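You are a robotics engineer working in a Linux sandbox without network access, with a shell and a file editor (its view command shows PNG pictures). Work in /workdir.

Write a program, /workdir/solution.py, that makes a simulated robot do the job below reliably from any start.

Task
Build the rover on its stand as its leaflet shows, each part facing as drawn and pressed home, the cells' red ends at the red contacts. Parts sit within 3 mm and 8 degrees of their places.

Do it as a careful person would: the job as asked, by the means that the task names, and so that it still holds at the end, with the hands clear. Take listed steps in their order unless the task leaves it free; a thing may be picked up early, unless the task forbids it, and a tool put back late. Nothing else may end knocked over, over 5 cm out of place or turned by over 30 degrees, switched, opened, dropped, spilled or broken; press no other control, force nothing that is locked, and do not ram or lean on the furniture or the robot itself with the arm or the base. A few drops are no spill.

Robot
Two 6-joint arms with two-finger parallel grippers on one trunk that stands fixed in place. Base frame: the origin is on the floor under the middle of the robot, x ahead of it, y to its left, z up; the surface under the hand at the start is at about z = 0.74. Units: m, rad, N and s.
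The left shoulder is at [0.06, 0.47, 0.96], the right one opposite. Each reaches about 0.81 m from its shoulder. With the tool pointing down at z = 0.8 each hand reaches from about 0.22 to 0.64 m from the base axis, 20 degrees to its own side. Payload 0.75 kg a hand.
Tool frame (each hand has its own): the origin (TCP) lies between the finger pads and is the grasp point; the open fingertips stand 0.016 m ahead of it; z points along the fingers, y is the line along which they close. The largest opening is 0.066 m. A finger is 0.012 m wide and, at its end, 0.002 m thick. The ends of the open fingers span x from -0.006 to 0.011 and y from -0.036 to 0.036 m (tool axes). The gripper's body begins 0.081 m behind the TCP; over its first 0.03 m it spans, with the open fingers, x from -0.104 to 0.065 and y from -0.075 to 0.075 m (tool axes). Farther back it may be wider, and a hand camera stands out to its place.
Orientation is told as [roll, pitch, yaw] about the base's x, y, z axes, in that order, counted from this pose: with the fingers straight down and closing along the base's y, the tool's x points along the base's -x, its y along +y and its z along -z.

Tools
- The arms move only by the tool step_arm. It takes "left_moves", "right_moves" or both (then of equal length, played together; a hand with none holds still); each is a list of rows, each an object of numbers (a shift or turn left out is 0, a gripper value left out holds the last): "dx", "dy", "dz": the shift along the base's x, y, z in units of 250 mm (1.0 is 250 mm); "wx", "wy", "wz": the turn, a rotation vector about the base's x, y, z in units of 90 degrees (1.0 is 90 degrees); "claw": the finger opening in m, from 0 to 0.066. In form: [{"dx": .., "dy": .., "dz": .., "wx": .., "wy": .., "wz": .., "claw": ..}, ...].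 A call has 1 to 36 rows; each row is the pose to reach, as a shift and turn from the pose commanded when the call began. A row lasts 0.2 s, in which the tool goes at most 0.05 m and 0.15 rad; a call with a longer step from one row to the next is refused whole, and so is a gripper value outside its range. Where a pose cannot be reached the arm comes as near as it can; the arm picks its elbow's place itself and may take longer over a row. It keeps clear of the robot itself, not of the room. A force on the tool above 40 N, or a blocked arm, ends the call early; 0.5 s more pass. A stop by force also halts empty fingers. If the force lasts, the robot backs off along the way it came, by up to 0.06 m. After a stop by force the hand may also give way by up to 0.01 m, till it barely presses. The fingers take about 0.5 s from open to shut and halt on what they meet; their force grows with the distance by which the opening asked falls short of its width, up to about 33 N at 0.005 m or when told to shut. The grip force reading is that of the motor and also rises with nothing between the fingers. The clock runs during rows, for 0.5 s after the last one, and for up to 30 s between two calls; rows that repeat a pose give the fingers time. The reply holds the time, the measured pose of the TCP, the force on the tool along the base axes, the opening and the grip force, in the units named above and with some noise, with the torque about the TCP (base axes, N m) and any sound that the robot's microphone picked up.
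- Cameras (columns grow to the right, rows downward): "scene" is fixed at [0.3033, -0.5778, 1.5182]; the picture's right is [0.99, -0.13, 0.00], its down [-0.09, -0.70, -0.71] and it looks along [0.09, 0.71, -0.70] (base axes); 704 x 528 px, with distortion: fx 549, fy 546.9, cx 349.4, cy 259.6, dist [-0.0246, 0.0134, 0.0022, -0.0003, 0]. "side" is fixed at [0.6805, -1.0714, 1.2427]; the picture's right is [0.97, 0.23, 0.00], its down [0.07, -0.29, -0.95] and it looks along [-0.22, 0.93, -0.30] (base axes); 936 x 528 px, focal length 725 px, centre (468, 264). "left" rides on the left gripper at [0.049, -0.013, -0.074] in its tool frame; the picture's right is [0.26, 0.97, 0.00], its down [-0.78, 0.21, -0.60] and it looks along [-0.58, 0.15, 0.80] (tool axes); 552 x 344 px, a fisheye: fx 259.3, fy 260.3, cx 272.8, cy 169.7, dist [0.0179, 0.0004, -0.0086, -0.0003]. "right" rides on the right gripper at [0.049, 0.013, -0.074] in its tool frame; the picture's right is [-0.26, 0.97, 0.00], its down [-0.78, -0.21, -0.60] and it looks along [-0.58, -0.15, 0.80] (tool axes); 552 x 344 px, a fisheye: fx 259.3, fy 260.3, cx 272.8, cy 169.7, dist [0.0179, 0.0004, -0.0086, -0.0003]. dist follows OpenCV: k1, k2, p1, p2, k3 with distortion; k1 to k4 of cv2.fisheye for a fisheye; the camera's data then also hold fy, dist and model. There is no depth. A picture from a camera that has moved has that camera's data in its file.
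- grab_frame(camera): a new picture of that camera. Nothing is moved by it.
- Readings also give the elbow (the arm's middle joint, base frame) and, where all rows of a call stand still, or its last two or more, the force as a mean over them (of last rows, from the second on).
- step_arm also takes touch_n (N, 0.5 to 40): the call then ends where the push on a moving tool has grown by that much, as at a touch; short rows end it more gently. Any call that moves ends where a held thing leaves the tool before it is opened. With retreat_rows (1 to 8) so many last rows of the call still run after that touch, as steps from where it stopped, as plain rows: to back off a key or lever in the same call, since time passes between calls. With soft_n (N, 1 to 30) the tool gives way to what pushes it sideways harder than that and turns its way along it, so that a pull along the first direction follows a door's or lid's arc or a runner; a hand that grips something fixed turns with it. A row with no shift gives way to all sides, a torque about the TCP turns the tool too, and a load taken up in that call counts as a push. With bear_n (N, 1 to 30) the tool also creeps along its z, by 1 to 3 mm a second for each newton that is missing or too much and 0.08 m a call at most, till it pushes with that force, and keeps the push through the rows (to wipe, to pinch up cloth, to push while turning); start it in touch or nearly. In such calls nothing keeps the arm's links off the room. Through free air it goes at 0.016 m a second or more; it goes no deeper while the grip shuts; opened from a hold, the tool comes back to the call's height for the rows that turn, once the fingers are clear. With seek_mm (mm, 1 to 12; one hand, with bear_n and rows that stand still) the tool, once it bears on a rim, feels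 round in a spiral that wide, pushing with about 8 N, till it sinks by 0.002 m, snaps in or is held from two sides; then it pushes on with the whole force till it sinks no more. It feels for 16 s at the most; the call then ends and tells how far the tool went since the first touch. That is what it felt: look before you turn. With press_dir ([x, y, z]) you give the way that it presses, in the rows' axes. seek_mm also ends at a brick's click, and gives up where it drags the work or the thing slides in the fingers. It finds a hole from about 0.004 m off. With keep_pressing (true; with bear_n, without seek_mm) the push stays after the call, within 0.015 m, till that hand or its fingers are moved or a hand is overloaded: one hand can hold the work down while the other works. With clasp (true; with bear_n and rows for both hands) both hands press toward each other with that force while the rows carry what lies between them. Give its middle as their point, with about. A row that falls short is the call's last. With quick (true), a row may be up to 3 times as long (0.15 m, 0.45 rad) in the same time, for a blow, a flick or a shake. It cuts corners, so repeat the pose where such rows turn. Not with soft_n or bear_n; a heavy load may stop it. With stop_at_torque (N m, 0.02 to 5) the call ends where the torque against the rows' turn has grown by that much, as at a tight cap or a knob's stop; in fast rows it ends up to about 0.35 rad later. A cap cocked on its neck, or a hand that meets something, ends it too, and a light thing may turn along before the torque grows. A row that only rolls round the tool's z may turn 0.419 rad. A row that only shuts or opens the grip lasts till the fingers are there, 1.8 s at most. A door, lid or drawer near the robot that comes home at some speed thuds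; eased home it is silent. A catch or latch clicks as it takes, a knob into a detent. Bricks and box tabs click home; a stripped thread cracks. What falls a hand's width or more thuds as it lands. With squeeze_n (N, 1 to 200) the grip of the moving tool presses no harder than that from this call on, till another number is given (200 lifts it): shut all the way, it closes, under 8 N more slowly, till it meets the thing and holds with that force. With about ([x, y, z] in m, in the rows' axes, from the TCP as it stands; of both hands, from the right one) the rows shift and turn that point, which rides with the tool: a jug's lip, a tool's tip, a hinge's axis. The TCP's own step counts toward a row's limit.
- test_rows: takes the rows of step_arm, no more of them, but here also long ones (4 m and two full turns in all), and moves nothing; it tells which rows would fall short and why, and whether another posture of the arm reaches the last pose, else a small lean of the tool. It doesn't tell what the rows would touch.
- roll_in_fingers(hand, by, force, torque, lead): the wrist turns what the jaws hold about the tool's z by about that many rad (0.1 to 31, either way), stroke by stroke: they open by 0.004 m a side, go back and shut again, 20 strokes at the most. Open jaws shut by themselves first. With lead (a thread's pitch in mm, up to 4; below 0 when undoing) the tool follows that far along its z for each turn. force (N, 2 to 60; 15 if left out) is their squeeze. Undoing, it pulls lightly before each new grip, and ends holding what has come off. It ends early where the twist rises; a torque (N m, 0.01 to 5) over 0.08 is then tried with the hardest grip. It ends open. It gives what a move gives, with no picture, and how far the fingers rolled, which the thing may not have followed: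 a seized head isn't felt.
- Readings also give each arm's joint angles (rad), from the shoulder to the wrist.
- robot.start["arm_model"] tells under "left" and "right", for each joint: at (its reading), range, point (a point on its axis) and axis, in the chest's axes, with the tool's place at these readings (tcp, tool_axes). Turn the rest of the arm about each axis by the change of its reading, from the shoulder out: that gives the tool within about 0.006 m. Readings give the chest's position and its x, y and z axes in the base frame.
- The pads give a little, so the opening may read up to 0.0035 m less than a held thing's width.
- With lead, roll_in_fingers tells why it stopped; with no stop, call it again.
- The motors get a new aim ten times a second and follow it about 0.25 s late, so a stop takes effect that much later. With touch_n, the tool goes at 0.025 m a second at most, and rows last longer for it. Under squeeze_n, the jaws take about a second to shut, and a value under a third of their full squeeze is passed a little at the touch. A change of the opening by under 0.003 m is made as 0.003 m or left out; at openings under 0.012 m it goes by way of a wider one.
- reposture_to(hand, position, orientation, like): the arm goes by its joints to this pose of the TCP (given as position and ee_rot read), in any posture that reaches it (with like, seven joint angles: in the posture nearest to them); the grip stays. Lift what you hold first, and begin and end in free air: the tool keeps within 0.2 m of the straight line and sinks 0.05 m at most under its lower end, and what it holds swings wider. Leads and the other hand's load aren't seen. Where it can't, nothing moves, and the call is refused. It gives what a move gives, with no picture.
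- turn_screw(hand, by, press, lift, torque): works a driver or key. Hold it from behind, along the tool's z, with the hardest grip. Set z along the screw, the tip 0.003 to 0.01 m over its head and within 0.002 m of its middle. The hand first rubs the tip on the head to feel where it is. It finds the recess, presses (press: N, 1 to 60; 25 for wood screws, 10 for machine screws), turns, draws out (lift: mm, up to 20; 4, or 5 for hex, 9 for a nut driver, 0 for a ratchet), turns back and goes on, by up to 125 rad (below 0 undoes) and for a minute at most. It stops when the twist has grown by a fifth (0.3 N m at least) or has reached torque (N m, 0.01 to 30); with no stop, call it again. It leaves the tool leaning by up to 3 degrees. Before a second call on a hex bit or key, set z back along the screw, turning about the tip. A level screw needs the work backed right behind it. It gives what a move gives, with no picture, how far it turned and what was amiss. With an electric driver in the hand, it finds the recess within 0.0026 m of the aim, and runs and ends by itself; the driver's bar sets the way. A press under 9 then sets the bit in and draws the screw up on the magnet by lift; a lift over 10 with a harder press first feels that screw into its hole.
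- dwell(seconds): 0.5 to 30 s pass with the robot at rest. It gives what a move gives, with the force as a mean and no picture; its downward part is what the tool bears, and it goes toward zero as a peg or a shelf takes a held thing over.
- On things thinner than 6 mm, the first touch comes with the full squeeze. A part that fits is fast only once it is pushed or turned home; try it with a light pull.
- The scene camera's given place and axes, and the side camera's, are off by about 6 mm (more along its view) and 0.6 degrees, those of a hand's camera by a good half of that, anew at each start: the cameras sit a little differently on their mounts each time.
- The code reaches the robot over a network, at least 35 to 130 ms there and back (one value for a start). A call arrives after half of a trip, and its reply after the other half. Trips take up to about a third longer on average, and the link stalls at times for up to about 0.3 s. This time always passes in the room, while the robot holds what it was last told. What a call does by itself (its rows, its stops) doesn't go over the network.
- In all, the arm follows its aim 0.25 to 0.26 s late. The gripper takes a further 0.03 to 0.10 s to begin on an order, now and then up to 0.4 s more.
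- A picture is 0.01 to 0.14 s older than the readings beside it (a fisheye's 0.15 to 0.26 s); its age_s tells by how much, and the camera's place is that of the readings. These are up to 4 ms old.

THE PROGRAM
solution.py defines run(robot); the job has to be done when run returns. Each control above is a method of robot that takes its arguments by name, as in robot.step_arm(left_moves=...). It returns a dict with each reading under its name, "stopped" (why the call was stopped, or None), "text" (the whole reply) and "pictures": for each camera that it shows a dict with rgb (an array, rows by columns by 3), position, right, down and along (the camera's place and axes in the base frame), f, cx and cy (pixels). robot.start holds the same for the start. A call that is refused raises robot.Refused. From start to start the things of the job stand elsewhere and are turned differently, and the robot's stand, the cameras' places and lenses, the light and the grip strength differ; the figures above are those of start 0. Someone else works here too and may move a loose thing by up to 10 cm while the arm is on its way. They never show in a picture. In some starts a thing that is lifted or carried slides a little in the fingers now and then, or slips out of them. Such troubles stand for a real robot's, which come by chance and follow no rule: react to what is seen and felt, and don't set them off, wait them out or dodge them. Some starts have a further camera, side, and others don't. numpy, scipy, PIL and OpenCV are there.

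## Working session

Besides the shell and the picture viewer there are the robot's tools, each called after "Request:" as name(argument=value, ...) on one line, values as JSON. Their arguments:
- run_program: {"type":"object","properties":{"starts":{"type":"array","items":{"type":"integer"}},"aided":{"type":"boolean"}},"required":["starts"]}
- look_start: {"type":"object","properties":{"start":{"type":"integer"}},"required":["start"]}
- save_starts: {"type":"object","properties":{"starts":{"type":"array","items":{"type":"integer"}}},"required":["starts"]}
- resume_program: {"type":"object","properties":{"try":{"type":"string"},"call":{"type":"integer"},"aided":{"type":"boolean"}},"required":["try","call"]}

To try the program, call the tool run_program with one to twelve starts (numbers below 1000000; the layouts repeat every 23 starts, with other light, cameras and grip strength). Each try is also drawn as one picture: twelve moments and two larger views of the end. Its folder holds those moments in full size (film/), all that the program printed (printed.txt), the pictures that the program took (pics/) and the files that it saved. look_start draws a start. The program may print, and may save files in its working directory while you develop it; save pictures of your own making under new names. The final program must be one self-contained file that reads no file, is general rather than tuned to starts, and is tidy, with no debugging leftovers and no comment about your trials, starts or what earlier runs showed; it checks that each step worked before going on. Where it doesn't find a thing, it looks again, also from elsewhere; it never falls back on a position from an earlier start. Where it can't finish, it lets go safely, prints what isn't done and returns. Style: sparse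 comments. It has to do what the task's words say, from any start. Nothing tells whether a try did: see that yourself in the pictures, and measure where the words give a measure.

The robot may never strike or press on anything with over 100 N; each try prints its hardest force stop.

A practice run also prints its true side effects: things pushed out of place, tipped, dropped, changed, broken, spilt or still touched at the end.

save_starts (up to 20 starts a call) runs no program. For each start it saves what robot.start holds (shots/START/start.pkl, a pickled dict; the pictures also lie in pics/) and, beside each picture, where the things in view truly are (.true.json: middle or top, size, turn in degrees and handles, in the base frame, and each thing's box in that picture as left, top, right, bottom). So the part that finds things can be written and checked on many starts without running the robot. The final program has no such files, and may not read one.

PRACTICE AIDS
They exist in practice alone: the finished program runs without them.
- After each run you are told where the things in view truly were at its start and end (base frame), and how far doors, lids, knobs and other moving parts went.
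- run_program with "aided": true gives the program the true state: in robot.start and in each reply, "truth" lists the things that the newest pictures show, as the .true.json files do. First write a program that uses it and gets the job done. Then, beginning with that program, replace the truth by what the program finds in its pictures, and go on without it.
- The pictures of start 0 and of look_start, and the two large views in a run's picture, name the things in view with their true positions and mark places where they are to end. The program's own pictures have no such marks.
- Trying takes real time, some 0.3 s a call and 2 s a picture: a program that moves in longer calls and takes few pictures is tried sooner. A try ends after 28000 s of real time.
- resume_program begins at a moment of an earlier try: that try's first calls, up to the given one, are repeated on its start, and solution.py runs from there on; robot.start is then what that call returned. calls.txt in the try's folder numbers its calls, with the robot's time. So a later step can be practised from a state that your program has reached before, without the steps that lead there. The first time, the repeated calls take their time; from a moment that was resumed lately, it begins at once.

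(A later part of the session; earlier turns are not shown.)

```bash
cd /workdir; cat > tmp/tr.py <<'E'
import json,glob,pickle,collections
D=collections.defaultdict(list)
for s in range(26):
    seen={}
    for c in ['scene','side','left','right']:
        try: t=json.load(open(f'shots/{s}/pics/000_{c}.true.json'))
        except: continue
        for th in t['things']:
            seen[(th['name'],tuple(th['centre']))]=th
    for (n,c),th in seen.items(): D[n].append((s,th))
    d=pickle.load(open(f'shots/{s}/start.pkl','rb'))
    print(s,len(seen),d['left_position'],d['right_position'],d['scene']['position'] if 'scene' in d else d['pictures']['scene']['position'], list(d.keys())[-6:], d['chest position'], d['arm_model']['left']['point'][1])
for n,l in D.items():
    print(n)
    for s,th in l:
        if n in('rover wheel','rover cell') and s>8: continue
        print('  ',s,th['centre'],th['size'],th.get('yaw'),th.get('tilt'),th['foot_top_z'],{k:v for k,v in th.items() if k not in('name','centre','size','yaw','tilt','foot_top_z','box')})
E
python3 tmp/tr.py > tmp/tr.txt; head -150 tmp/tr.txt
```

```text
0 16 [0.4422, 0.3693, 1.0222] [0.2887, 0.0044, 1.0217] [ 0.3033 -0.5778  1.5182] ['right_joint angles', 'right_elbow', 'chest position', 'chest axes', 'pictures', 'arm_model'] [-0.0, 0.0001, 0.9599] [0.06, 0.47, 0.0]
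1 16 [0.3239, 0.1403, 0.9911] [0.3242, -0.1383, 0.9914] [0.4323 0.6416 1.4846] ['right_joint angles', 'right_elbow', 'chest position', 'chest axes', 'pictures', 'arm_model'] [0.0, -0.0001, 0.96] [0.06, 0.47, 0.0]
2 16 [0.3133, 0.1634, 1.0485] [0.2782, -0.0768, 1.0614] [0.24   0.6736 1.4858] ['right_joint angles', 'right_elbow', 'chest position', 'chest axes', 'pictures', 'arm_model'] [0.0, -0.0001, 0.9599] [0.06, 0.47, 0.0]
3 16 [0.3741, 0.1836, 0.991] [0.2737, -0.0908, 1.0631] [0.8408 0.355  1.6108] ['right_joint angles', 'right_elbow', 'chest position', 'chest axes', 'pictures', 'arm_model'] [0.0001, -0.0002, 0.96] [0.06, 0.47, 0.0]
4 16 [0.3467, 0.0605, 0.9903] [0.3041, -0.1798, 1.0815] [ 0.6739 -0.0569  1.7869] ['right_joint angles', 'right_elbow', 'chest position', 'chest axes', 'pictures', 'arm_model'] [-0.0001, 0.0, 0.9599] [0.06, 0.47, 0.0]
5 16 [0.397, 0.3275, 1.0577] [0.3496, -0.0432, 1.012] [-0.011   0.3903  1.5759] ['right_joint angles', 'right_elbow', 'chest position', 'chest axes', 'pictures', 'arm_model'] [-0.0, 0.0001, 0.96] [0.06, 0.47, 0.0]
6 16 [0.3448, 0.0739, 0.9905] [0.3589, -0.2135, 1.0584] [ 0.6704 -0.1891  1.8155] ['right_joint angles', 'right_elbow', 'chest position', 'chest axes', 'pictures', 'arm_model'] [0.0001, 0.0002, 0.9602] [0.06, 0.47, 0.0]
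7 16 [0.3285, 0.1298, 0.9913] [0.326, -0.1345, 1.0535] [ 0.7801 -0.5335  1.6041] ['right_joint angles', 'right_elbow', 'chest position', 'chest axes', 'pictures', 'arm_model'] [0.0, -0.0, 0.9601] [0.06, 0.47, 0.0]
8 16 [0.3574, 0.2161, 1.0453] [0.3317, -0.1201, 0.9911] [0.1996 0.2016 1.816 ] ['right_joint angles', 'right_elbow', 'chest position', 'chest axes', 'pictures', 'arm_model'] [0.0001, -0.0001, 0.9598] [0.06, 0.47, 0.0]
9 16 [0.3207, 0.1488, 1.0642] [0.3332, -0.1148, 0.9917] [ 0.168  -0.7052  1.3871] ['right_joint angles', 'right_elbow', 'chest position', 'chest axes', 'pictures', 'arm_model'] [0.0002, -0.0, 0.96] [0.06, 0.47, 0.0]
10 16 [0.3199, 0.1497, 1.0618] [0.3264, -0.1346, 1.0312] [0.6462 0.5461 1.6415] ['right_joint angles', 'right_elbow', 'chest position', 'chest axes', 'pictures', 'arm_model'] [-0.0, -0.0, 0.96] [0.06, 0.47, 0.0]
11 16 [0.3363, 0.1058, 1.0156] [0.3653, -0.2011, 1.0257] [0.8663 0.1269 1.6664] ['right_joint angles', 'right_elbow', 'chest position', 'chest axes', 'pictures', 'arm_model'] [-0.0, 0.0001, 0.9601] [0.06, 0.47, 0.0]
12 16 [0.3592, 0.4338, 1.0915] [0.3526, 0.0019, 0.9924] [ 0.6463 -0.5114  1.4956] ['right_joint angles', 'right_elbow', 'chest position', 'chest axes', 'pictures', 'arm_model'] [-0.0, -0.0002, 0.9602] [0.06, 0.47, 0.0]
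13 16 [0.3396, 0.2425, 1.0418] [0.348, -0.0558, 1.0283] [ 0.8246 -0.5057  1.5079] ['right_joint angles', 'right_elbow', 'chest position', 'chest axes', 'pictures', 'arm_model'] [-0.0002, -0.0001, 0.96] [0.06, 0.47, 0.0]
14 16 [0.2731, 0.0942, 1.0566] [0.332, -0.1185, 0.9917] [ 0.2817 -0.7555  1.4275] ['right_joint angles', 'right_elbow', 'chest position', 'chest axes', 'pictures', 'arm_model'] [-0.0, 0.0, 0.96] [0.06, 0.47, 0.0]
15 16 [0.3286, 0.2589, 1.1187] [0.3516, -0.0274, 1.0159] [0.3729 0.7502 1.5392] ['right_joint angles', 'right_elbow', 'chest position', 'chest axes', 'pictures', 'arm_model'] [0.0, -0.0001, 0.96] [0.06, 0.47, 0.0]
16 16 [0.3184, 0.1541, 1.0592] [0.3262, -0.1332, 0.9917] [ 0.385  -0.8306  1.3861] ['right_joint angles', 'right_elbow', 'chest position', 'chest axes', 'pictures', 'arm_model'] [0.0002, 0.0, 0.96] [0.06, 0.47, 0.0]
17 16 [0.3602, 0.2816, 1.1108] [0.2835, -0.0498, 1.0537] [ 0.5225 -0.5798  1.5644] ['right_joint angles', 'right_elbow', 'chest position', 'chest axes', 'pictures', 'arm_model'] [0.0001, -0.0, 0.96] [0.06, 0.47, 0.0]
18 16 [0.3592, 0.2129, 1.0157] [0.3373, -0.1014, 1.0214] [ 0.8357 -0.4899  1.6113] ['right_joint angles', 'right_elbow', 'chest position', 'chest axes', 'pictures', 'arm_model'] [0.0001, -0.0, 0.9602] [0.06, 0.47, 0.0]
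19 16 [0.4289, 0.3916, 1.0123] [0.2859, -0.0334, 1.0441] [0.2099 0.2194 1.8641] ['right_joint angles', 'right_elbow', 'chest position', 'chest axes', 'pictures', 'arm_model'] [0.0, 0.0001, 0.9602] [0.06, 0.47, 0.0]
20 16 [0.3347, 0.111, 0.9904] [0.3118, -0.1657, 1.0858] [ 0.3356 -0.7477  1.5998] ['right_joint angles', 'right_elbow', 'chest position', 'chest axes', 'pictures', 'arm_model'] [-0.0, -0.0001, 0.9599] [0.06, 0.47, 0.0]
21 16 [0.3046, 0.1796, 1.1053] [0.3476, -0.0572, 1.0242] [0.2513 0.7105 1.3596] ['right_joint angles', 'right_elbow', 'chest position', 'chest axes', 'pictures', 'arm_model'] [-0.0, 0.0001, 0.9601] [0.06, 0.47, 0.0]
22 16 [0.3694, 0.1932, 0.9917] [0.3326, -0.1175, 1.038] [ 0.1985 -0.7286  1.5553] ['right_joint angles', 'right_elbow', 'chest position', 'chest axes', 'pictures', 'arm_model'] [0.0001, -0.0, 0.9598] [0.06, 0.47, 0.0]
23 16 [0.3852, 0.354, 1.056] [0.2879, 0.0045, 0.99] [ 0.3013 -0.6003  1.4901] ['right_joint angles', 'right_elbow', 'chest position', 'chest axes', 'pictures', 'arm_model'] [0.0, -0.0, 0.96] [0.06, 0.47, 0.0]
24 16 [0.2661, 0.1129, 1.065] [0.2764, -0.0823, 1.0765] [0.3055 0.5278 1.5928] ['right_joint angles', 'right_elbow', 'chest position', 'chest axes', 'pictures', 'arm_model'] [-0.0, -0.0002, 0.96] [0.06, 0.47, 0.0]
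25 16 [0.3802, 0.1708, 0.9909] [0.273, -0.0928, 1.0673] [ 0.6163 -0.684   1.4728] ['right_joint angles', 'right_elbow', 'chest position', 'chest axes', 'pictures', 'arm_model'] [-0.0001, -0.0001, 0.9601] [0.06, 0.47, 0.0]
rover wheel
   0 [0.555, 0.439, 0.771] [0.054, 0.054, 0.02] 0.0 90 [0.744, 0.798] {}
   0 [0.555, 0.393, 0.771] [0.054, 0.054, 0.02] 0.0 90 [0.744, 0.798] {}
   0 [0.555, 0.347, 0.771] [0.054, 0.054, 0.02] 0.0 90 [0.744, 0.798] {}
   0 [0.555, 0.301, 0.771] [0.054, 0.054, 0.02] 0.0 90 [0.744, 0.798] {}
   1 [0.555, 0.289, 0.771] [0.054, 0.054, 0.02] 0.0 90 [0.744, 0.798] {}
   1 [0.555, 0.243, 0.771] [0.054, 0.054, 0.02] 0.0 90 [0.744, 0.798] {}
   1 [0.555, 0.197, 0.771] [0.054, 0.054, 0.02] 0.0 90 [0.744, 0.798] {}
   1 [0.555, 0.151, 0.771] [0.054, 0.054, 0.02] 0.0 90 [0.744, 0.798] {}
   2 [0.555, 0.339, 0.771] [0.054, 0.054, 0.02] 0.0 90 [0.744, 0.798] {}
   2 [0.555, 0.293, 0.771] [0.054, 0.054, 0.02] 0.0 90 [0.744, 0.798] {}
   2 [0.555, 0.247, 0.771] [0.054, 0.054, 0.02] 0.0 90 [0.744, 0.798] {}
   2 [0.555, 0.201, 0.771] [0.054, 0.054, 0.02] 0.0 90 [0.744, 0.798] {}
   3 [0.555, 0.289, 0.771] [0.054, 0.054, 0.02] 0.0 90 [0.744, 0.798] {}
   3 [0.555, 0.243, 0.771] [0.054, 0.054, 0.02] 0.0 90 [0.744, 0.798] {}
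   3 [0.555, 0.197, 0.771] [0.054, 0.054, 0.02] 0.0 90 [0.744, 0.798] {}
   3 [0.555, 0.151, 0.771] [0.054, 0.054, 0.02] 0.0 90 [0.744, 0.798] {}
   4 [0.505, 0.239, 0.771] [0.054, 0.054, 0.02] 0.0 90 [0.744, 0.798] {}
   4 [0.505, 0.193, 0.771] [0.054, 0.054, 0.02] 0.0 90 [0.744, 0.798] {}
   4 [0.505, 0.147, 0.771] [0.054, 0.054, 0.02] 0.0 90 [0.744, 0.798] {}
   4 [0.505, 0.101, 0.771] [0.054, 0.054, 0.02] 0.0 90 [0.744, 0.798] {}
   5 [0.555, 0.339, 0.771] [0.054, 0.054, 0.02] 0.0 90 [0.744, 0.798] {}
   5 [0.555, 0.293, 0.771] [0.054, 0.054, 0.02] 0.0 90 [0.744, 0.798] {}
   5 [0.555, 0.247, 0.771] [0.054, 0.054, 0.02] 0.0 90 [0.744, 0.798] {}
   5 [0.555, 0.201, 0.771] [0.054, 0.054, 0.02] 0.0 90 [0.744, 0.798] {}
   6 [0.505, 0.139, 0.771] [0.054, 0.054, 0.02] 0.0 90 [0.744, 0.798] {}
   6 [0.505, 0.093, 0.771] [0.054, 0.054, 0.02] 0.0 90 [0.744, 0.798] {}
   6 [0.505, 0.047, 0.771] [0.054, 0.054, 0.02] 0.0 90 [0.744, 0.798] {}
   6 [0.505, 0.001, 0.771] [0.054, 0.054, 0.02] 0.0 90 [0.744, 0.798] {}
   7 [0.555, 0.239, 0.771] [0.054, 0.054, 0.02] 0.0 90 [0.744, 0.798] {}
   7 [0.555, 0.193, 0.771] [0.054, 0.054, 0.02] 0.0 90 [0.744, 0.798] {}
   7 [0.555, 0.147, 0.771] [0.054, 0.054, 0.02] 0.0 90 [0.744, 0.798] {}
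   7 [0.555, 0.101, 0.771] [0.054, 0.054, 0.02] 0.0 90 [0.744, 0.798] {}
   8 [0.505, 0.339, 0.771] [0.054, 0.054, 0.02] 0.0 90 [0.744, 0.798] {}
   8 [0.505, 0.293, 0.771] [0.054, 0.054, 0.02] 0.0 90 [0.744, 0.798] {}
   8 [0.505, 0.247, 0.771] [0.054, 0.054, 0.02] 0.0 90 [0.744, 0.798] {}
   8 [0.505, 0.201, 0.771] [0.054, 0.054, 0.02] 0.0 90 [0.744, 0.798] {}
rover cell
   0 [0.347, 0.29, 0.753] [0.065, 0.018, 0.018] -90.0 10 [0.742, 0.764] {}
   0 [0.387, 0.29, 0.753] [0.065, 0.018, 0.018] -90.0 10 [0.742, 0.764] {}
   1 [0.347, 0.14, 0.753] [0.065, 0.018, 0.018] -90.0 10 [0.742, 0.764] {}
   1 [0.387, 0.14, 0.753] [0.065, 0.018, 0.018] -90.0 10 [0.742, 0.764] {}
   2 [0.347, 0.19, 0.753] [0.065, 0.018, 0.018] -90.0 10 [0.742, 0.764] {}
   2 [0.387, 0.19, 0.753] [0.065, 0.018, 0.018] -90.0 10 [0.742, 0.764] {}
   3 [0.347, 0.14, 0.753] [0.065, 0.018, 0.018] -90.0 10 [0.742, 0.764] {}
   3 [0.387, 0.14, 0.753] [0.065, 0.018, 0.018] -90.0 10 [0.742, 0.764] {}
   4 [0.297, 0.09, 0.753] [0.065, 0.018, 0.018] -90.0 10 [0.742, 0.764] {}
   4 [0.337, 0.09, 0.753] [0.065, 0.018, 0.018] -90.0 10 [0.742, 0.764] {}
   5 [0.347, 0.19, 0.753] [0.065, 0.018, 0.018] -90.0 10 [0.742, 0.764] {}
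   5 [0.387, 0.19, 0.753] [0.065, 0.018, 0.018] -90.0 10 [0.742, 0.764] {}
   6 [0.297, -0.01, 0.753] [0.065, 0.018, 0.018] -90.0 10 [0.742, 0.764] {}
   6 [0.337, -0.01, 0.753] [0.065, 0.018, 0.018] -90.0 10 [0.742, 0.764] {}
   7 [0.347, 0.09, 0.753] [0.065, 0.018, 0.018] -90.0 10 [0.742, 0.764] {}
   7 [0.387, 0.09, 0.753] [0.065, 0.018, 0.018] -90.0 10 [0.742, 0.764] {}
   8 [0.297, 0.19, 0.753] [0.065, 0.018, 0.018] -90.0 10 [0.742, 0.764] {}
   8 [0.337, 0.19, 0.753] [0.065, 0.018, 0.018] -90.0 10 [0.742, 0.764] {}
rover computer
   0 [0.407, 0.452, 0.755] [0.056, 0.088, 0.017] -121.0 14 [0.74, 0.77] {}
   1 [0.447, 0.237, 0.755] [0.056, 0.088, 0.017] 137.0 14 [0.74, 0.769] {}
   2 [0.456, 0.139, 0.748] [0.056, 0.088, 0.017] -177.0 0 [0.74, 0.757] {}
   3 [0.464, 0.239, 0.753] [0.056, 0.088, 0.017] -153.0 7 [0.74, 0.767] {}
   4 [0.305, 0.189, 0.756] [0.056, 0.088, 0.017] -23.0 11 [0.74, 0.773] {}
   5 [0.425, 0.321, 0.758] [0.056, 0.088, 0.017] 154.0 0 [0.75, 0.767] {}
   6 [0.403, 0.177, 0.748] [0.056, 0.088, 0.017] 176.0 0 [0.74, 0.757] {}
   7 [0.46, 0.282, 0.748] [0.056, 0.088, 0.017] 155.0 0 [0.74, 0.757] {}
   8 [0.563, 0.087, 0.748] [0.056, 0.088, 0.017] -93.0 0 [0.74, 0.757] {}
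   9 [0.346, 0.324, 0.748] [0.056, 0.088, 0.017] -125.0 0 [0.74, 0.757] {}
   10 [0.299, 0.243, 0.748] [0.056, 0.088, 0.017] -178.0 0 [0.74, 0.757] {}
   11 [0.464, 0.189, 0.748] [0.056, 0.088, 0.017] 113.0 0 [0.74, 0.757] {}
   12 [0.412, 0.49, 0.748] [0.056, 0.088, 0.017] 168.0 0 [0.74, 0.757] {}
   13 [0.552, 0.418, 0.748] [0.056, 0.088, 0.017] -154.0 0 [0.74, 0.757] {}
   14 [0.338, 0.261, 0.755] [0.056, 0.088, 0.017] 63.0 9 [0.74, 0.771] {}
   15 [0.377, 0.389, 0.756] [0.056, 0.088, 0.017] 62.0 10 [0.74, 0.772] {}
   16 [0.453, 0.278, 0.754] [0.056, 0.088, 0.017] 97.0 8 [0.74, 0.769] {}
   17 [0.458, 0.395, 0.748] [0.056, 0.088, 0.017] 39.0 0 [0.74, 0.757] {}
   18 [0.693, 0.384, 0.748] [0.056, 0.088, 0.017] 131.0 0 [0.74, 0.757] {}
   19 [0.399, 0.46, 0.748] [0.056, 0.088, 0.017] 90.0 0 [0.74, 0.757] {}
   20 [0.431, 0.236, 0.748] [0.056, 0.088, 0.017] -78.0 0 [0.74, 0.757] {}
   21 [0.468, 0.277, 0.748] [0.056, 0.088, 0.017] 24.0 0 [0.74, 0.757] {}
   22 [0.308, 0.324, 0.748] [0.056, 0.088, 0.017] -161.0 0 [0.74, 0.757] {}
   23 [0.407, 0.452, 0.755] [0.056, 0.088, 0.017] -121.0 14 [0.74, 0.77] {}
   24 [0.447, 0.237, 0.755] [0.056, 0.088, 0.017] 137.0 14 [0.74, 0.769] {}
   25 [0.456, 0.139, 0.748] [0.056, 0.088, 0.017] -177.0 0 [0.74, 0.757] {}
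rover heat sink
   0 [0.475, 0.059, 0.748] [0.02, 0.02, 0.016] -136.0 0 [0.74, 0.756] {}
   1 [0.366, 0.308, 0.748] [0.02, 0.02, 0.016] 55.0 0 [0.74, 0.756] {}
   2 [0.472, -0.058, 0.748] [0.02, 0.02, 0.016] -48.0 0 [0.74, 0.756] {}
   3 [0.637, 0.126, 0.748] [0.02, 0.02, 0.016] -76.0 0 [0.74, 0.756] {}
   4 [0.432, 0.084, 0.748] [0.02, 0.02, 0.016] 22.0 0 [0.74, 0.756] {}
   5 [0.674, 0.332, 0.748] [0.02, 0.02, 0.016] 44.0 0 [0.74, 0.756] {}
   6 [0.298, -0.094, 0.748] [0.02, 0.02, 0.016] 146.0 0 [0.74, 0.756] {}
   7 [0.316, -0.038, 0.748] [0.02, 0.02, 0.016] 28.0 0 [0.74, 0.756] {}
   8 [0.408, 0.384, 0.748] [0.02, 0.02, 0.016] 85.0 0 [0.74, 0.756] {}
   9 [0.467, 0.355, 0.748] [0.02, 0.02, 0.016] -32.0 0 [0.74, 0.756] {}
   10 [0.281, 0.07, 0.748] [0.02, 0.02, 0.016] 160.0 0 [0.74, 0.756] {}
   11 [0.513, 0.088, 0.748] [0.02, 0.02, 0.016] -96.0 0 [0.74, 0.756] {}
   12 [0.294, 0.213, 0.748] [0.02, 0.02, 0.016] 133.0 0 [0.74, 0.756] {}
   13 [0.458, 0.236, 0.748] [0.02, 0.02, 0.016] 124.0 0 [0.74, 0.756] {}
   14 [0.312, -0.036, 0.748] [0.02, 0.02, 0.016] -52.0 0 [0.74, 0.756] {}
   15 [0.627, 0.374, 0.748] [0.02, 0.02, 0.016] -41.0 0 [0.74, 0.756] {}
   16 [0.468, -0.093, 0.748] [0.02, 0.02, 0.016] -118.0 0 [0.74, 0.756] {}
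   17 [0.388, 0.105, 0.748] [0.02, 0.02, 0.016] 128.0 0 [0.74, 0.756] {}
   18 [0.504, 0.383, 0.748] [0.02, 0.02, 0.016] -12.0 0 [0.74, 0.756] {}
   19 [0.543, 0.191, 0.748] [0.02, 0.02, 0.016] 171.0 0 [0.74, 0.756] {}
   20 [0.508, -0.22, 0.748] [0.02, 0.02, 0.016] 137.0 0 [0.74, 0.756] {}
   21 [0.333, 0.283, 0.748] [0.02, 0.02, 0.016] 142.0 0 [0.74, 0.756] {}
   22 [0.635, -0.042, 0.748] [0.02, 0.02, 0.016] -162.0 0 [0.74, 0.756] {}
   23 [0.475, 0.059, 0.748] [0.02, 0.02, 0.016] -136.0 0 [0.74, 0.756] {}
   24 [0.366, 0.307, 0.748] [0.02, 0.02, 0.016] 55.0 0 [0.74, 0.756] {}
   25 [0.472, -0.058, 0.748] [0.02, 0.02, 0.016] -48.0 0 [0.74, 0.756] {}
motor board
   0 [0.412, 0.023, 0.752] [0.04, 0.024, 0.019] 110.0 93 [0.739, 0.764] {}
   1 [0.477, -0.089, 0.752] [0.04, 0.024, 0.019] -152.0 93 [0.739, 0.764] {}
   2 [0.629, 0.06, 0.752] [0.04, 0.024, 0.019] 99.0 93 [0.739, 0.764] {}
   3 [0.327, -0.115, 0.752] [0.04, 0.024, 0.019] -34.0 93 [0.739, 0.764] {}
   4 [0.662, -0.378, 0.752] [0.04, 0.024, 0.019] -84.0 93 [0.739, 0.764] {}
   5 [0.42, -0.065, 0.752] [0.04, 0.024, 0.019] -53.0 93 [0.739, 0.764] {}
   6 [0.353, -0.294, 0.752] [0.04, 0.024, 0.019] 155.0 93 [0.739, 0.764] {}
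   7 [0.303, -0.42, 0.752] [0.04, 0.024, 0.019] 98.0 93 [0.739, 0.764] {}
   8 [0.554, -0.125, 0.752] [0.04, 0.024, 0.019] -76.0 93 [0.739, 0.764] {}
   9 [0.525, -0.239, 0.752] [0.04, 0.024, 0.019] 82.0 93 [0.739, 0.764] {}
   10 [0.313, 0.012, 0.752] [0.04, 0.024, 0.019] 93.0 93 [0.739, 0.764] {}
   11 [0.45, 0.075, 0.752] [0.04, 0.024, 0.019] 76.0 93 [0.739, 0.764] {}
   12 [0.422, 0.03, 0.752] [0.04, 0.024, 0.019] 77.0 93 [0.739, 0.764] {}
```

```bash
cd /workdir; tail -n +151 tmp/tr.txt | cut -c1-100 | sed 's/{}//' | awk '{$1=$1};1' | sed 's/\] \[0\.[0-9]*, 0\.[0-9]*, 0\.[0-9]*\]/]/'
```

```text
13 [0.438, -0.308, 0.749] 177.0 36 [0.734, 0.764]
14 [0.407, -0.095, 0.752] -95.0 93 [0.739, 0.764]
15 [0.447, 0.216, 0.752] -31.0 93 [0.739, 0.764]
16 [0.298, -0.332, 0.752] -161.0 93 [0.739, 0.764]
17 [0.741, -0.23, 0.752] 127.0 93 [0.739, 0.764]
18 [0.603, 0.08, 0.752] -93.0 93 [0.739, 0.764]
19 [0.359, -0.061, 0.752] -59.0 93 [0.739, 0.764]
20 [0.493, 0.013, 0.752] 128.0 93 [0.739, 0.764]
21 [0.47, -0.096, 0.752] 119.0 93 [0.739, 0.764]
22 [0.611, -0.294, 0.752] -99.0 93 [0.739, 0.764]
23 [0.412, 0.023, 0.752] 110.0 93 [0.739, 0.764]
24 [0.477, -0.089, 0.752] -152.0 93 [0.739, 0.764]
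25 [0.629, 0.06, 0.752] 99.0 93 [0.739, 0.764]
rover fuse
0 [0.473, -0.225, 0.743] -89.0 90 [0.74, 0.745]
1 [0.449, 0.083, 0.743] -91.0 90 [0.74, 0.745]
2 [0.315, 0.102, 0.743] 165.0 90 [0.74, 0.745]
3 [0.523, -0.241, 0.743] -102.0 90 [0.74, 0.745]
4 [0.417, -0.437, 0.743] 12.0 90 [0.74, 0.745]
5 [0.504, -0.067, 0.743] 135.0 90 [0.74, 0.745]
6 [0.605, -0.334, 0.743] 34.0 90 [0.74, 0.745]
7 [0.51, -0.199, 0.743] -111.0 90 [0.74, 0.745]
8 [0.608, -0.197, 0.743] 170.0 90 [0.74, 0.745]
9 [0.732, -0.249, 0.743] -20.0 90 [0.74, 0.745]
10 [0.366, -0.158, 0.743] -120.0 90 [0.74, 0.745]
11 [0.592, -0.358, 0.746] 80.0 111 [0.74, 0.752]
12 [0.451, 0.014, 0.744] -147.0 98 [0.74, 0.748]
13 [0.31, 0.03, 0.743] 148.0 90 [0.74, 0.745]
14 [0.653, -0.137, 0.743] 78.0 90 [0.74, 0.745]
15 [0.397, -0.247, 0.743] -97.0 90 [0.74, 0.745]
16 [0.646, -0.411, 0.743] 5.0 90 [0.74, 0.745]
17 [0.594, 0.123, 0.743] 38.0 90 [0.74, 0.745]
18 [0.509, -0.275, 0.743] -157.0 90 [0.74, 0.745]
19 [0.647, 0.152, 0.743] 135.0 90 [0.74, 0.745]
20 [0.303, -0.213, 0.743] -151.0 90 [0.74, 0.745]
21 [0.473, 0.065, 0.743] 55.0 90 [0.74, 0.745]
22 [0.551, -0.451, 0.743] 146.0 90 [0.74, 0.745]
23 [0.473, -0.225, 0.743] -89.0 90 [0.74, 0.745]
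24 [0.449, 0.082, 0.743] -91.0 90 [0.74, 0.745]
25 [0.315, 0.102, 0.743] 165.0 90 [0.74, 0.745]
rover lamp
0 [0.302, 0.065, 0.752] 10.0 0 [0.74, 0.764]
0 [0.639, -0.219, 0.752] 109.0 0 [0.74, 0.764]
1 [0.617, -0.002, 0.752] 134.0 0 [0.74, 0.764]
1 [0.584, -0.427, 0.752] -130.0 0 [0.74, 0.764]
2 [0.402, -0.066, 0.752] -23.0 0 [0.74, 0.764]
2 [0.525, -0.359, 0.752] 115.0 0 [0.74, 0.764]
3 [0.297, -0.386, 0.752] 41.0 0 [0.74, 0.764]
3 [0.508, -0.368, 0.752] -54.0 0 [0.74, 0.764]
4 [0.518, -0.341, 0.756] 157.0 0 [0.744, 0.768]
4 [0.572, -0.339, 0.752] -24.0 0 [0.74, 0.764]
5 [0.659, -0.229, 0.752] 134.0 0 [0.74, 0.764]
5 [0.529, -0.119, 0.747] 89.0 90 [0.739, 0.755]
6 [0.342, -0.45, 0.752] 19.0 0 [0.74, 0.764]
6 [0.498, -0.362, 0.756] -105.0 0 [0.744, 0.768]
7 [0.36, 0.012, 0.752] -176.0 0 [0.74, 0.764]
7 [0.679, -0.365, 0.752] 144.0 0 [0.74, 0.764]
8 [0.458, -0.061, 0.752] 18.0 0 [0.74, 0.764]
8 [0.425, -0.078, 0.752] 105.0 0 [0.74, 0.764]
9 [0.309, -0.214, 0.752] 152.0 0 [0.74, 0.764]
9 [0.516, -0.184, 0.752] -176.0 0 [0.74, 0.764]
10 [0.51, -0.254, 0.752] -108.0 0 [0.74, 0.764]
10 [0.616, -0.097, 0.752] -162.0 0 [0.74, 0.764]
11 [0.628, -0.203, 0.752] 160.0 0 [0.74, 0.764]
11 [0.405, -0.13, 0.752] -153.0 0 [0.74, 0.764]
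12 [0.406, -0.115, 0.752] -122.0 0 [0.74, 0.764]
12 [0.685, -0.132, 0.752] -85.0 0 [0.74, 0.764]
13 [0.663, -0.207, 0.752] -27.0 0 [0.74, 0.764]
13 [0.487, -0.328, 0.752] -123.0 0 [0.74, 0.764]
14 [0.629, -0.063, 0.752] 11.0 0 [0.74, 0.764]
14 [0.28, -0.156, 0.752] -115.0 0 [0.74, 0.764]
15 [0.624, -0.088, 0.752] 114.0 0 [0.74, 0.764]
15 [0.666, -0.274, 0.752] -86.0 0 [0.74, 0.764]
16 [0.624, -0.254, 0.752] 45.0 0 [0.74, 0.764]
16 [0.536, -0.235, 0.752] -169.0 0 [0.74, 0.764]
17 [0.519, -0.236, 0.752] 123.0 0 [0.74, 0.764]
17 [0.394, -0.076, 0.752] 45.0 0 [0.74, 0.764]
18 [0.329, -0.101, 0.752] 165.0 0 [0.74, 0.764]
18 [0.428, -0.177, 0.752] 30.0 0 [0.74, 0.764]
19 [0.406, -0.108, 0.752] 93.0 0 [0.74, 0.764]
19 [0.633, -0.106, 0.752] 178.0 0 [0.74, 0.764]
20 [0.696, -0.404, 0.752] 6.0 0 [0.74, 0.764]
20 [0.277, -0.255, 0.752] 177.0 0 [0.74, 0.764]
21 [0.499, -0.352, 0.752] -153.0 0 [0.74, 0.764]
21 [0.283, -0.16, 0.752] -155.0 0 [0.74, 0.764]
22 [0.643, -0.35, 0.752] 10.0 0 [0.74, 0.764]
22 [0.53, -0.403, 0.752] -72.0 0 [0.74, 0.764]
23 [0.302, 0.065, 0.752] 10.0 0 [0.74, 0.764]
23 [0.639, -0.219, 0.752] 109.0 0 [0.74, 0.764]
24 [0.617, -0.002, 0.752] 134.0 0 [0.74, 0.764]
24 [0.584, -0.427, 0.752] -130.0 0 [0.74, 0.764]
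25 [0.402, -0.066, 0.752] -23.0 0 [0.74, 0.764]
25 [0.525, -0.359, 0.752] 115.0 0 [0.74, 0.764]
laser scanner
0 [0.288, 0.163, 0.758] 95.0 0 [0.74, 0.776]
1 [0.372, -0.117, 0.758] 22.0 0 [0.74, 0.776]
2 [0.293, -0.184, 0.758] 16.0 0 [0.74, 0.776]
3 [0.455, 0.104, 0.758] 47.0 0 [0.74, 0.776]
4 [0.296, -0.18, 0.758] 123.0 0 [0.74, 0.776]
5 [0.619, -0.094, 0.758] 101.0 0 [0.74, 0.776]
6 [0.481, -0.283, 0.758] 169.0 0 [0.74, 0.776]
7 [0.389, -0.289, 0.757] -155.0 37 [0.727, 0.787]
8 [0.359, -0.113, 0.758] 152.0 0 [0.74, 0.776]
9 [0.386, -0.138, 0.758] -23.0 0 [0.74, 0.776]
10 [0.636, -0.227, 0.758] 161.0 0 [0.74, 0.776]
11 [0.354, -0.125, 0.758] -71.0 0 [0.74, 0.776]
12 [0.312, -0.143, 0.758] -178.0 0 [0.74, 0.776]
13 [0.331, -0.309, 0.758] 1.0 0 [0.74, 0.776]
14 [0.341, -0.325, 0.758] 122.0 0 [0.74, 0.776]
15 [0.566, 0.181, 0.758] -156.0 0 [0.74, 0.776]
16 [0.691, -0.318, 0.758] 24.0 0 [0.74, 0.776]
17 [0.544, -0.139, 0.762] -22.0 0 [0.744, 0.78]
18 [0.499, -0.068, 0.758] 60.0 0 [0.74, 0.776]
19 [0.31, -0.016, 0.758] 109.0 0 [0.74, 0.776]
20 [0.302, -0.043, 0.758] -23.0 0 [0.74, 0.776]
21 [0.527, -0.228, 0.758] -164.0 0 [0.74, 0.776]
22 [0.382, -0.114, 0.758] -52.0 0 [0.74, 0.776]
23 [0.288, 0.163, 0.758] 95.0 0 [0.74, 0.776]
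24 [0.372, -0.117, 0.758] 22.0 0 [0.74, 0.776]
25 [0.293, -0.184, 0.758] 16.0 0 [0.74, 0.776]
camera mast
0 [0.439, -0.124, 0.751] -9.0 85 [0.733, 0.769]
1 [0.642, 0.092, 0.749] -12.0 82 [0.728, 0.77]
2 [0.419, -0.253, 0.751] -92.0 85 [0.733, 0.769]
3 [0.653, -0.021, 0.749] -64.0 82 [0.728, 0.77]
4 [0.33, -0.424, 0.749] -36.0 82 [0.728, 0.77]
5 [0.344, -0.329, 0.749] -96.0 82 [0.728, 0.77]
6 [0.436, -0.57, 0.749] -33.0 82 [0.728, 0.77]
7 [0.691, -0.296, 0.749] 100.0 82 [0.728, 0.77]
8 [0.343, -0.047, 0.749] -51.0 82 [0.728, 0.77]
9 [0.532, -0.101, 0.749] -87.0 82 [0.728, 0.77]
10 [0.677, -0.42, 0.749] -126.0 82 [0.728, 0.77]
11 [0.438, -0.443, 0.749] -146.0 82 [0.728, 0.77]
12 [0.336, -0.048, 0.749] -50.0 82 [0.728, 0.77]
13 [0.633, 0.057, 0.749] -101.0 82 [0.728, 0.77]
14 [0.437, -0.365, 0.751] -73.0 84 [0.725, 0.778]
15 [0.622, -0.182, 0.749] 7.0 82 [0.728, 0.77]
16 [0.384, -0.341, 0.749] 170.0 82 [0.728, 0.77]
17 [0.37, -0.185, 0.756] 109.0 94 [0.739, 0.773]
18 [0.617, -0.074, 0.751] -88.0 84 [0.725, 0.778]
19 [0.596, 0.062, 0.751] 125.0 85 [0.732, 0.769]
20 [0.402, -0.24, 0.749] 33.0 82 [0.728, 0.77]
21 [0.442, -0.177, 0.751] -13.0 85 [0.732, 0.769]
22 [0.347, -0.285, 0.749] -73.0 82 [0.728, 0.77]
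23 [0.439, -0.124, 0.751] -9.0 85 [0.733, 0.769]
24 [0.642, 0.091, 0.749] -12.0 82 [0.728, 0.77]
25 [0.419, -0.253, 0.751] -92.0 85 [0.733, 0.769]
range sensor
0 [0.324, -0.044, 0.747] 17.0 90 [0.74, 0.755]
1 [0.676, -0.232, 0.747] 15.0 90 [0.74, 0.755]
2 [0.598, -0.146, 0.757] 160.0 166 [0.738, 0.777]
3 [0.629, -0.098, 0.747] 137.0 90 [0.74, 0.755]
4 [0.364, -0.345, 0.747] -23.0 90 [0.74, 0.755]
5 [0.593, -0.297, 0.751] 126.0 98 [0.739, 0.763]
6 [0.663, -0.421, 0.747] 57.0 90 [0.74, 0.755]
7 [0.3, -0.358, 0.747] -36.0 90 [0.74, 0.755]
8 [0.663, -0.195, 0.747] 31.0 90 [0.74, 0.755]
9 [0.616, 0.021, 0.747] 158.0 90 [0.74, 0.755]
10 [0.366, -0.364, 0.747] -98.0 90 [0.74, 0.755]
11 [0.386, -0.192, 0.747] -165.0 90 [0.74, 0.755]
12 [0.598, -0.023, 0.75] 29.0 94 [0.739, 0.762]
13 [0.589, -0.218, 0.75] 16.0 88 [0.739, 0.762]
14 [0.493, -0.139, 0.747] 76.0 90 [0.74, 0.755]
15 [0.631, 0.142, 0.747] -108.0 90 [0.74, 0.755]
16 [0.629, -0.158, 0.747] -103.0 90 [0.74, 0.755]
17 [0.661, -0.27, 0.747] -50.0 90 [0.74, 0.755]
18 [0.434, -0.353, 0.747] 38.0 90 [0.74, 0.755]
19 [0.548, -0.306, 0.747] 38.0 90 [0.74, 0.755]
20 [0.492, -0.409, 0.749] -62.0 81 [0.737, 0.761]
21 [0.309, -0.377, 0.747] 155.0 90 [0.74, 0.755]
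22 [0.366, -0.37, 0.747] -157.0 90 [0.74, 0.755]
23 [0.324, -0.044, 0.747] 17.0 90 [0.74, 0.755]
24 [0.676, -0.232, 0.747] 15.0 90 [0.74, 0.755]
25 [0.598, -0.146, 0.757] 160.0 166 [0.738, 0.777]
rover bumper
0 [0.33, -0.179, 0.75] -114.0 0 [0.74, 0.76]
1 [0.445, -0.424, 0.75] -34.0 0 [0.74, 0.76]
2 [0.391, -0.341, 0.75] -31.0 0 [0.74, 0.76]
3 [0.543, -0.159, 0.754] -65.0 0 [0.744, 0.765]
4 [0.361, -0.234, 0.75] -88.0 0 [0.74, 0.76]
5 [0.341, -0.04, 0.75] -23.0 0 [0.74, 0.76]
6 [0.562, -0.249, 0.75] -69.0 0 [0.74, 0.76]
7 [0.301, -0.265, 0.75] -102.0 0 [0.74, 0.76]
8 [0.542, -0.067, 0.75] -11.0 0 [0.74, 0.76]
9 [0.603, -0.221, 0.752] 11.0 9 [0.734, 0.77]
10 [0.329, -0.183, 0.75] -172.0 180 [0.74, 0.76]
11 [0.321, -0.326, 0.75] 18.0 0 [0.74, 0.76]
12 [0.321, 0.058, 0.75] -16.0 0 [0.74, 0.76]
13 [0.519, -0.092, 0.746] -76.0 90 [0.74, 0.752]
14 [0.496, -0.239, 0.753] 34.0 176 [0.74, 0.766]
15 [0.342, -0.031, 0.75] -78.0 0 [0.74, 0.76]
16 [0.298, -0.016, 0.75] -93.0 0 [0.74, 0.76]
17 [0.291, -0.026, 0.75] 118.0 0 [0.74, 0.76]
18 [0.328, 0.099, 0.75] -13.0 0 [0.74, 0.76]
19 [0.68, -0.233, 0.75] 28.0 0 [0.74, 0.76]
20 [0.59, -0.191, 0.75] 148.0 0 [0.74, 0.76]
21 [0.307, -0.074, 0.75] -90.0 0 [0.74, 0.76]
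22 [0.304, -0.055, 0.75] 95.0 0 [0.74, 0.76]
23 [0.33, -0.179, 0.75] -114.0 0 [0.74, 0.76]
24 [0.445, -0.424, 0.75] -34.0 0 [0.74, 0.76]
25 [0.391, -0.341, 0.75] -31.0 0 [0.74, 0.76]
```

View /workdir/runs/003_start1/pics/000_scene.png

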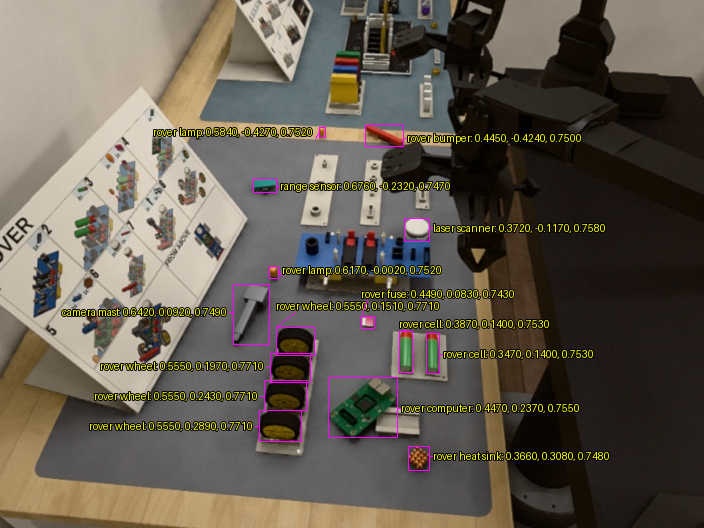

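```bash
cd /workdir; cat > lib.py <<'E'
import numpy as np, cv2, json, pickle
from scipy.spatial.transform import Rotation as Rot
def cam_R(p): return np.array([p['right'],p['down'],p['along']],float).T
def project(p,X):
    X=np.atleast_2d(X); c=(X-np.array(p['position']))@cam_R(p)
    fx=p['f']; fy=p.get('fy',fx); m=p.get('model'); d=p.get('dist',[0]*5)
    if m=='fisheye':
        r=np.hypot(c[:,0],c[:,1]); th=np.arctan2(r,c[:,2]); t2=th*th
        td=th*(1+t2*(d[0]+t2*(d[1]+t2*(d[2]+t2*d[3])))); s=td/np.maximum(r,1e-12)
        x=c[:,0]*s; y=c[:,1]*s
    else:
        x=c[:,0]/c[:,2]; y=c[:,1]/c[:,2]; r2=x*x+y*y; k=1+r2*(d[0]+r2*(d[1]+r2*d[4]))
        x,y=x*k+2*d[2]*x*y+d[3]*(r2+2*x*x), y*k+d[2]*(r2+2*y*y)+2*d[3]*x*y
    return np.c_[fx*x+p['cx'],fy*y+p['cy']]
def rays(p,uv):
    uv=np.atleast_2d(np.array(uv,float)); fx=p['f']; fy=p.get('fy',fx); m=p.get('model'); d=p.get('dist',[0]*5)
    x=(uv[:,0]-p['cx'])/fx; y=(uv[:,1]-p['cy'])/fy
    if m=='fisheye':
        td=np.hypot(x,y); th=td.copy()
        for _ in range(12):
            t2=th*th; th=td/(1+t2*(d[0]+t2*(d[1]+t2*(d[2]+t2*d[3]))))
        s=np.sin(th)/np.maximum(td,1e-12); v=np.c_[x*s,y*s,np.cos(th)]
    else:
        x0,y0=x.copy(),y.copy()
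        for _ in range(10):
            r2=x*x+y*y; k=1+r2*(d[0]+r2*(d[1]+r2*d[4]))
            x,y=(x0-2*d[2]*x*y-d[3]*(r2+2*x*x))/k,(y0-d[2]*(r2+2*y*y)-2*d[3]*x*y)/k
        v=np.c_[x,y,np.ones_like(x)]; v/=np.linalg.norm(v,axis=1)[:,None]
    return v@cam_R(p).T
def onplane(p,uv,z):
    v=rays(p,uv); o=np.array(p['position']); return o+v*((z-o[2])/v[:,2])[:,None]
def start(s): return pickle.load(open(f'/workdir/shots/{s}/start.pkl','rb'))
def triang(obs):
    A=np.zeros((3,3));b=np.zeros(3)
    for p,uv in obs:
        v=rays(p,uv)[0]; M=np.eye(3)-np.outer(v,v); A+=M; b+=M@np.array(p['position'])
    return np.linalg.solve(A,b)
E
python3 -c "
from lib import *
d=start(0)['pictures']; s=d['scene']; q=d['side']
f=lambda x,y:(260+x/3.5,60+y/3.5)
print(onplane(s,[f(678,460),f(1068,942)],0.74))
print(triang([(s,f(968,50)),(q,(711,162))]),triang([(s,f(1525,478)),(q,(803,211))]),triang([(s,f(1068,942)),(q,(681,376))]))
for a,b in [(f(226,672),(443,297)),(f(238,785),(443,303)),(f(663,748),(572,309)),(f(627,640),(570,296))]: print(triang([(s,a),(q,b)]), onplane(s,a,0.78))
"

```

```text
[[ 0.67080415  0.40124001  0.74      ]
 [ 0.7644924  -0.01852401  0.74      ]]
[0.82080898 0.43855096 1.00069156] [0.91135421 0.01188429 1.00385343] [ 0.76444053 -0.01987248  0.74332851]
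[0.34239281 0.19606921 0.76659217] [[0.35203312 0.19354787 0.78      ]]
[0.35231145 0.11008004 0.77866409] [[0.35026734 0.10718808 0.78      ]]
[0.58120444 0.10304943 0.78779388] [[0.57812428 0.10570653 0.78      ]]
[0.5758739 0.1831135 0.786798 ] [[0.57958982 0.1914115  0.78      ]]
```

```bash
cd /workdir; cat > dev.py <<'E'
import numpy as np, pickle, time
from scipy.spatial.transform import Rotation as Rot
R0=np.diag([-1.,1,-1])
def rpy(r): return Rot.from_euler('xyz',r).as_matrix()@R0
def to_rpy(R): return Rot.from_matrix(R@R0).as_euler('xyz')
def ori(yaw=0,pitch=0,roll=0):
    return Rot.from_euler('xyz',np.radians([roll,pitch,yaw])).as_matrix()@R0
class Rig:
    def __init__(s,robot):
        s.r=robot; s.last=robot.start; s.log=[]
        s.cmd={h:s.pose(h) for h in('left','right')}
    def pose(s,h): return np.array(s.last[h+'_position']),rpy(s.last[h+'_ee_rot'])
    def note(s,tag,d,show=True):
        if 'left_position' in d: s.last=d
        e={k:v for k,v in d.items() if k!='pictures'}; e['pictures']=dict(d.get('pictures') or {}) if tag.startswith('pic') else {}
        e['tag']=tag; e['cmd']={h:(c[0].copy(),c[1].copy()) for h,c in s.cmd.items()}; s.log.append(e)
        return d
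    def move(s,h,p=None,R=None,claw=None,v=0.04,w=0.12,hold=0,**kw):
        p0,Ra=s.cmd[h]; p=p0 if p is None else np.array(p,float); R=Ra if R is None else R
        rv=Rot.from_matrix(R@Ra.T).as_rotvec(); n=max(1,int(np.ceil(max(np.linalg.norm(p-p0)/v,np.linalg.norm(rv)/w))))
        rows=[]
        for i in list(range(1,n+1))+[n]*hold:
            d=(p-p0)*i/n/0.25; a=rv*i/n/(np.pi/2)
            row=dict(dx=d[0],dy=d[1],dz=d[2],wx=a[0],wy=a[1],wz=a[2])
            if claw is not None: row['claw']=claw
            rows.append({k:float(x) for k,x in row.items()})
        t=time.time()
        d=s.r.step_arm(**{h+'_moves':rows},**kw); s.cmd[h]=(p,R); s.note('move '+h,d)
        q,Q=s.pose(h)
        print(h,'move',np.round(p,4),'err',np.round((q-p)*1e3,1),np.round(np.degrees(Rot.from_matrix(Q@R.T).as_rotvec()),1),'F',d[h+'_ft_force'],'stop',d['stopped'],'t',d['t'],'real %.1f'%(time.time()-t),list(d['pictures'].keys()) if d.get('pictures') is not None else None)
        return d
    def pic(s,c,tag=''):
        t=time.time(); d=s.r.grab_frame(camera=c); s.note('pic '+c+' '+tag,d); print('pic',c,tag,'real %.1f'%(time.time()-t)); return d['pictures'][c]
    def save(s,f): pickle.dump(s.log,open(f,'wb'))
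E
cat > body.py <<'E'
def run(robot):
    import os
    print(os.getcwd(),os.listdir('.'))
    g=Rig(robot)
    print(robot.start.keys())
    d=g.move('right',[0.3,-0.2,1.0],ori()); print(d['text']); print(d.keys())
    n=np.array([0.85,0.19,-0.5]); 
    c00=np.array([0.671,0.401,0.74]); c10=np.array([0.764,-0.019,0.74]); c01=np.array([0.821,0.4385,1.0])
    R=ori(yaw=12.5-15,pitch=-28)
    for u,v in [(0.13,0.75),(0.38,0.75),(0.62,0.75),(0.87,0.75),(0.87,0.47),(0.62,0.47),(0.38,0.47),(0.13,0.47),(0.25,0.2),(0.75,0.2)]:
        X=c00+(c10-c00)*u+(c01-c00)*v
        p=X-R[:,2]*0.045+np.array([-0.01,0,0.0])
        p=X-n*0.05-np.array([0.5,0.11,0.85])*0.012
        d=g.move('left',p,R,hold=1)
        g.pic('left',f'leaf {u} {v}')
    d=robot.grab_frame(camera='scene'); print(d['text'],d.keys())
    g.move('left',[0.45,0.15,0.95],ori())
    for x,y,z,yaw in [(0.42,0.15,0.88,0),(0.48,0.15,0.88,0),(0.55,0.15,0.88,0),(0.46,0.15,0.88,60),(0.46,0.15,0.88,-60),(0.46,0.15,0.88,-110)]:
        g.move('left',[x,y,z],ori(yaw),hold=1); g.pic('left','chassis')
    g.pic('scene'); g.pic('side')
    g.save('log.pkl')
E
cat dev.py body.py > solution.py
```

```text
(no output)
```

Request:
run_program(starts=[0], aided=true)

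```text
start 0: the program ran to its end; ended at 34 s after 37 calls; force stops 0; side effects: none; picture: runs/004_start0/film.png
truly, at the start (base frame, m): rover wheel middle [0.555, 0.439, 0.771], turned 0.0 degrees; rover wheel middle [0.555, 0.393, 0.771], turned 0.0 degrees; rover wheel middle [0.555, 0.347, 0.771], turned 0.0 degrees; rover wheel middle [0.555, 0.301, 0.771], turned 0.0 degrees; rover cell middle [0.347, 0.29, 0.753], turned -90.0 degrees; rover cell middle [0.387, 0.29, 0.753], turned -90.0 degrees; rover computer middle [0.407, 0.452, 0.755], turned -121.0 degrees; rover heat sink middle [0.475, 0.059, 0.748], turned -136.0 degrees; motor board middle [0.412, 0.023, 0.752], turned 110.0 degrees; rover fuse middle [0.473, -0.225, 0.743], turned -89.0 degrees; rover lamp middle [0.302, 0.065, 0.752], turned 10.0 degrees; rover lamp middle [0.639, -0.219, 0.752], turned 109.0 degrees; laser scanner middle [0.288, 0.163, 0.758], turned 95.0 degrees; camera mast middle [0.439, -0.124, 0.751], turned -9.0 degrees; range sensor middle [0.324, -0.044, 0.747], turned 17.0 degrees; rover bumper middle [0.33, -0.179, 0.75], turned -114.0 degrees
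truly, at the end (base frame, m): rover wheel middle [0.555, 0.439, 0.771], turned 0.0 degrees; rover wheel middle [0.555, 0.393, 0.771], turned 0.0 degrees; rover wheel middle [0.555, 0.347, 0.771], turned 0.0 degrees; rover wheel middle [0.555, 0.301, 0.771], turned 0.0 degrees; rover cell middle [0.347, 0.29, 0.753], turned -90.0 degrees; rover cell middle [0.387, 0.29, 0.753], turned -90.0 degrees; rover computer middle [0.407, 0.452, 0.755], turned -121.0 degrees; rover heat sink middle [0.475, 0.059, 0.748], turned -136.0 degrees; motor board middle [0.412, 0.023, 0.752], turned 110.0 degrees; rover fuse middle [0.473, -0.225, 0.743], turned -89.0 degrees; rover lamp middle [0.302, 0.065, 0.752], turned 10.0 degrees; rover lamp middle [0.639, -0.219, 0.752], turned 109.0 degrees; laser scanner middle [0.288, 0.163, 0.758], turned 95.0 degrees; camera mast middle [0.439, -0.124, 0.751], turned -9.0 degrees; range sensor middle [0.324, -0.044, 0.747], turned 17.0 degrees; rover bumper middle [0.33, -0.179, 0.75], turned -114.0 degrees
[0.7703 0.2587 0.9498] err [-55.  102.5   0.2] [-0.1  3.1  0.2] F [-1.3, -0.1, 1.2] stop None t 5.1 real 0.4 []
pic left leaf 0.38 0.75 real 0.7
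left move [0.7927 0.1579 0.9498] err [-77.9 200.2   0.4] [-0.1  3.1  0.2] F [-0.6, 0.4, 0.9] stop None t 6.0 real 0.3 []
pic left leaf 0.62 0.75 real 0.5
left move [0.8159 0.0529 0.9498] err [-1.014e+02  3.028e+02  3.000e-01] [-0.1  3.1  0.2] F [0.7, 0.9, 1.1] stop None t 6.9 real 0.4 []
pic left leaf 0.87 0.75 real 0.5
left move [0.7739 0.0424 0.877 ] err [-103.5  303.4  -15.5] [0.3 4.3 0.3] F [5.9, -0.6, -1.0] stop None t 8.6 real 0.6 []
pic left leaf 0.87 0.47 real 0.6
left move [0.7507 0.1474 0.877 ] err [-103.4  304.5  -10.8] [-0.1  4.1  0.6] F [4.7, 0.2, 0.1] stop None t 10.2 real 0.5 []
pic left leaf 0.62 0.47 real 0.7
left move [0.7283 0.2482 0.877 ] err [-100.9  303.5   -9.8] [-0.6  3.8  0.4] F [4.6, 0.4, -0.8] stop None t 11.7 real 0.5 []
pic left leaf 0.38 0.47 real 0.6
left move [0.7051 0.3532 0.877 ] err [-102.1  302.9    1.2] [-0.7  2.9  0.4] F [-3.4, -1.7, -1.3] stop None t 13.3 real 0.5 []
pic left leaf 0.13 0.47 real 0.6
left move [0.6758 0.2927 0.8068] err [-102.8  299.4   -7.4] [-0.9  3.6 -0.2] F [3.2, 1.5, -1.4] stop None t 14.8 real 0.5 []
pic left leaf 0.25 0.2 real 0.6
left move [0.7223 0.0827 0.8068] err [-104.5  302.3    3.9] [-0.1  2.8 -0.1] F [-3.5, 0.8, 0.2] stop None t 16.9 real 0.7 []
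pic left leaf 0.75 0.2 real 0.8
taken dict_keys(['stopped', 'text', 'taken', 'truth', 'pictures'])
left move [0.45 0.15 0.95] err [-94.6 299.    4.9] [-0.2  2.3  0.2] F [1.7, -0.8, -0.7] stop None t 19.4 real 0.8 []
left move [0.42 0.15 0.88] err [-98.5 301.1  11. ] [-0.3  1.7  0.2] F [0.6, -0.3, 1.4] stop None t 20.6 real 0.4 []
pic left chassis real 0.6
left move [0.48 0.15 0.88] err [-104.8  301.4    5.8] [-0.3  2.3  0.2] F [-1.8, -0.5, 0.3] stop None t 21.9 real 0.4 []
pic left chassis real 0.6
left move [0.55 0.15 0.88] err [-105.2  301.8    5.3] [-0.3  2.4  0.2] F [-2.9, 0.0, -0.2] stop None t 23.3 real 0.4 []
pic left chassis real 0.8
left move [0.46 0.15 0.88] err [-101.   301.3    4.6] [-1.6  1.9 -0.3] F [2.6, -1.1, -1.0] stop None t 26.0 real 0.9 []
pic left chassis real 0.6
left move [0.46 0.15 0.88] err [-101.8  302.     6.1] [1.1 2.3 0.8] F [-0.6, -0.8, -0.2] stop None t 30.6 real 1.5 []
pic left chassis real 0.8
left move [0.46 0.15 0.88] err [-100.5  301.2    5.9] [1.6 0.8 0.5] F [3.4, 0.3, -0.8] stop None t 33.1 real 0.8 []
pic left chassis real 0.6
pic scene  real 0.6
pic side  real 0.6
```

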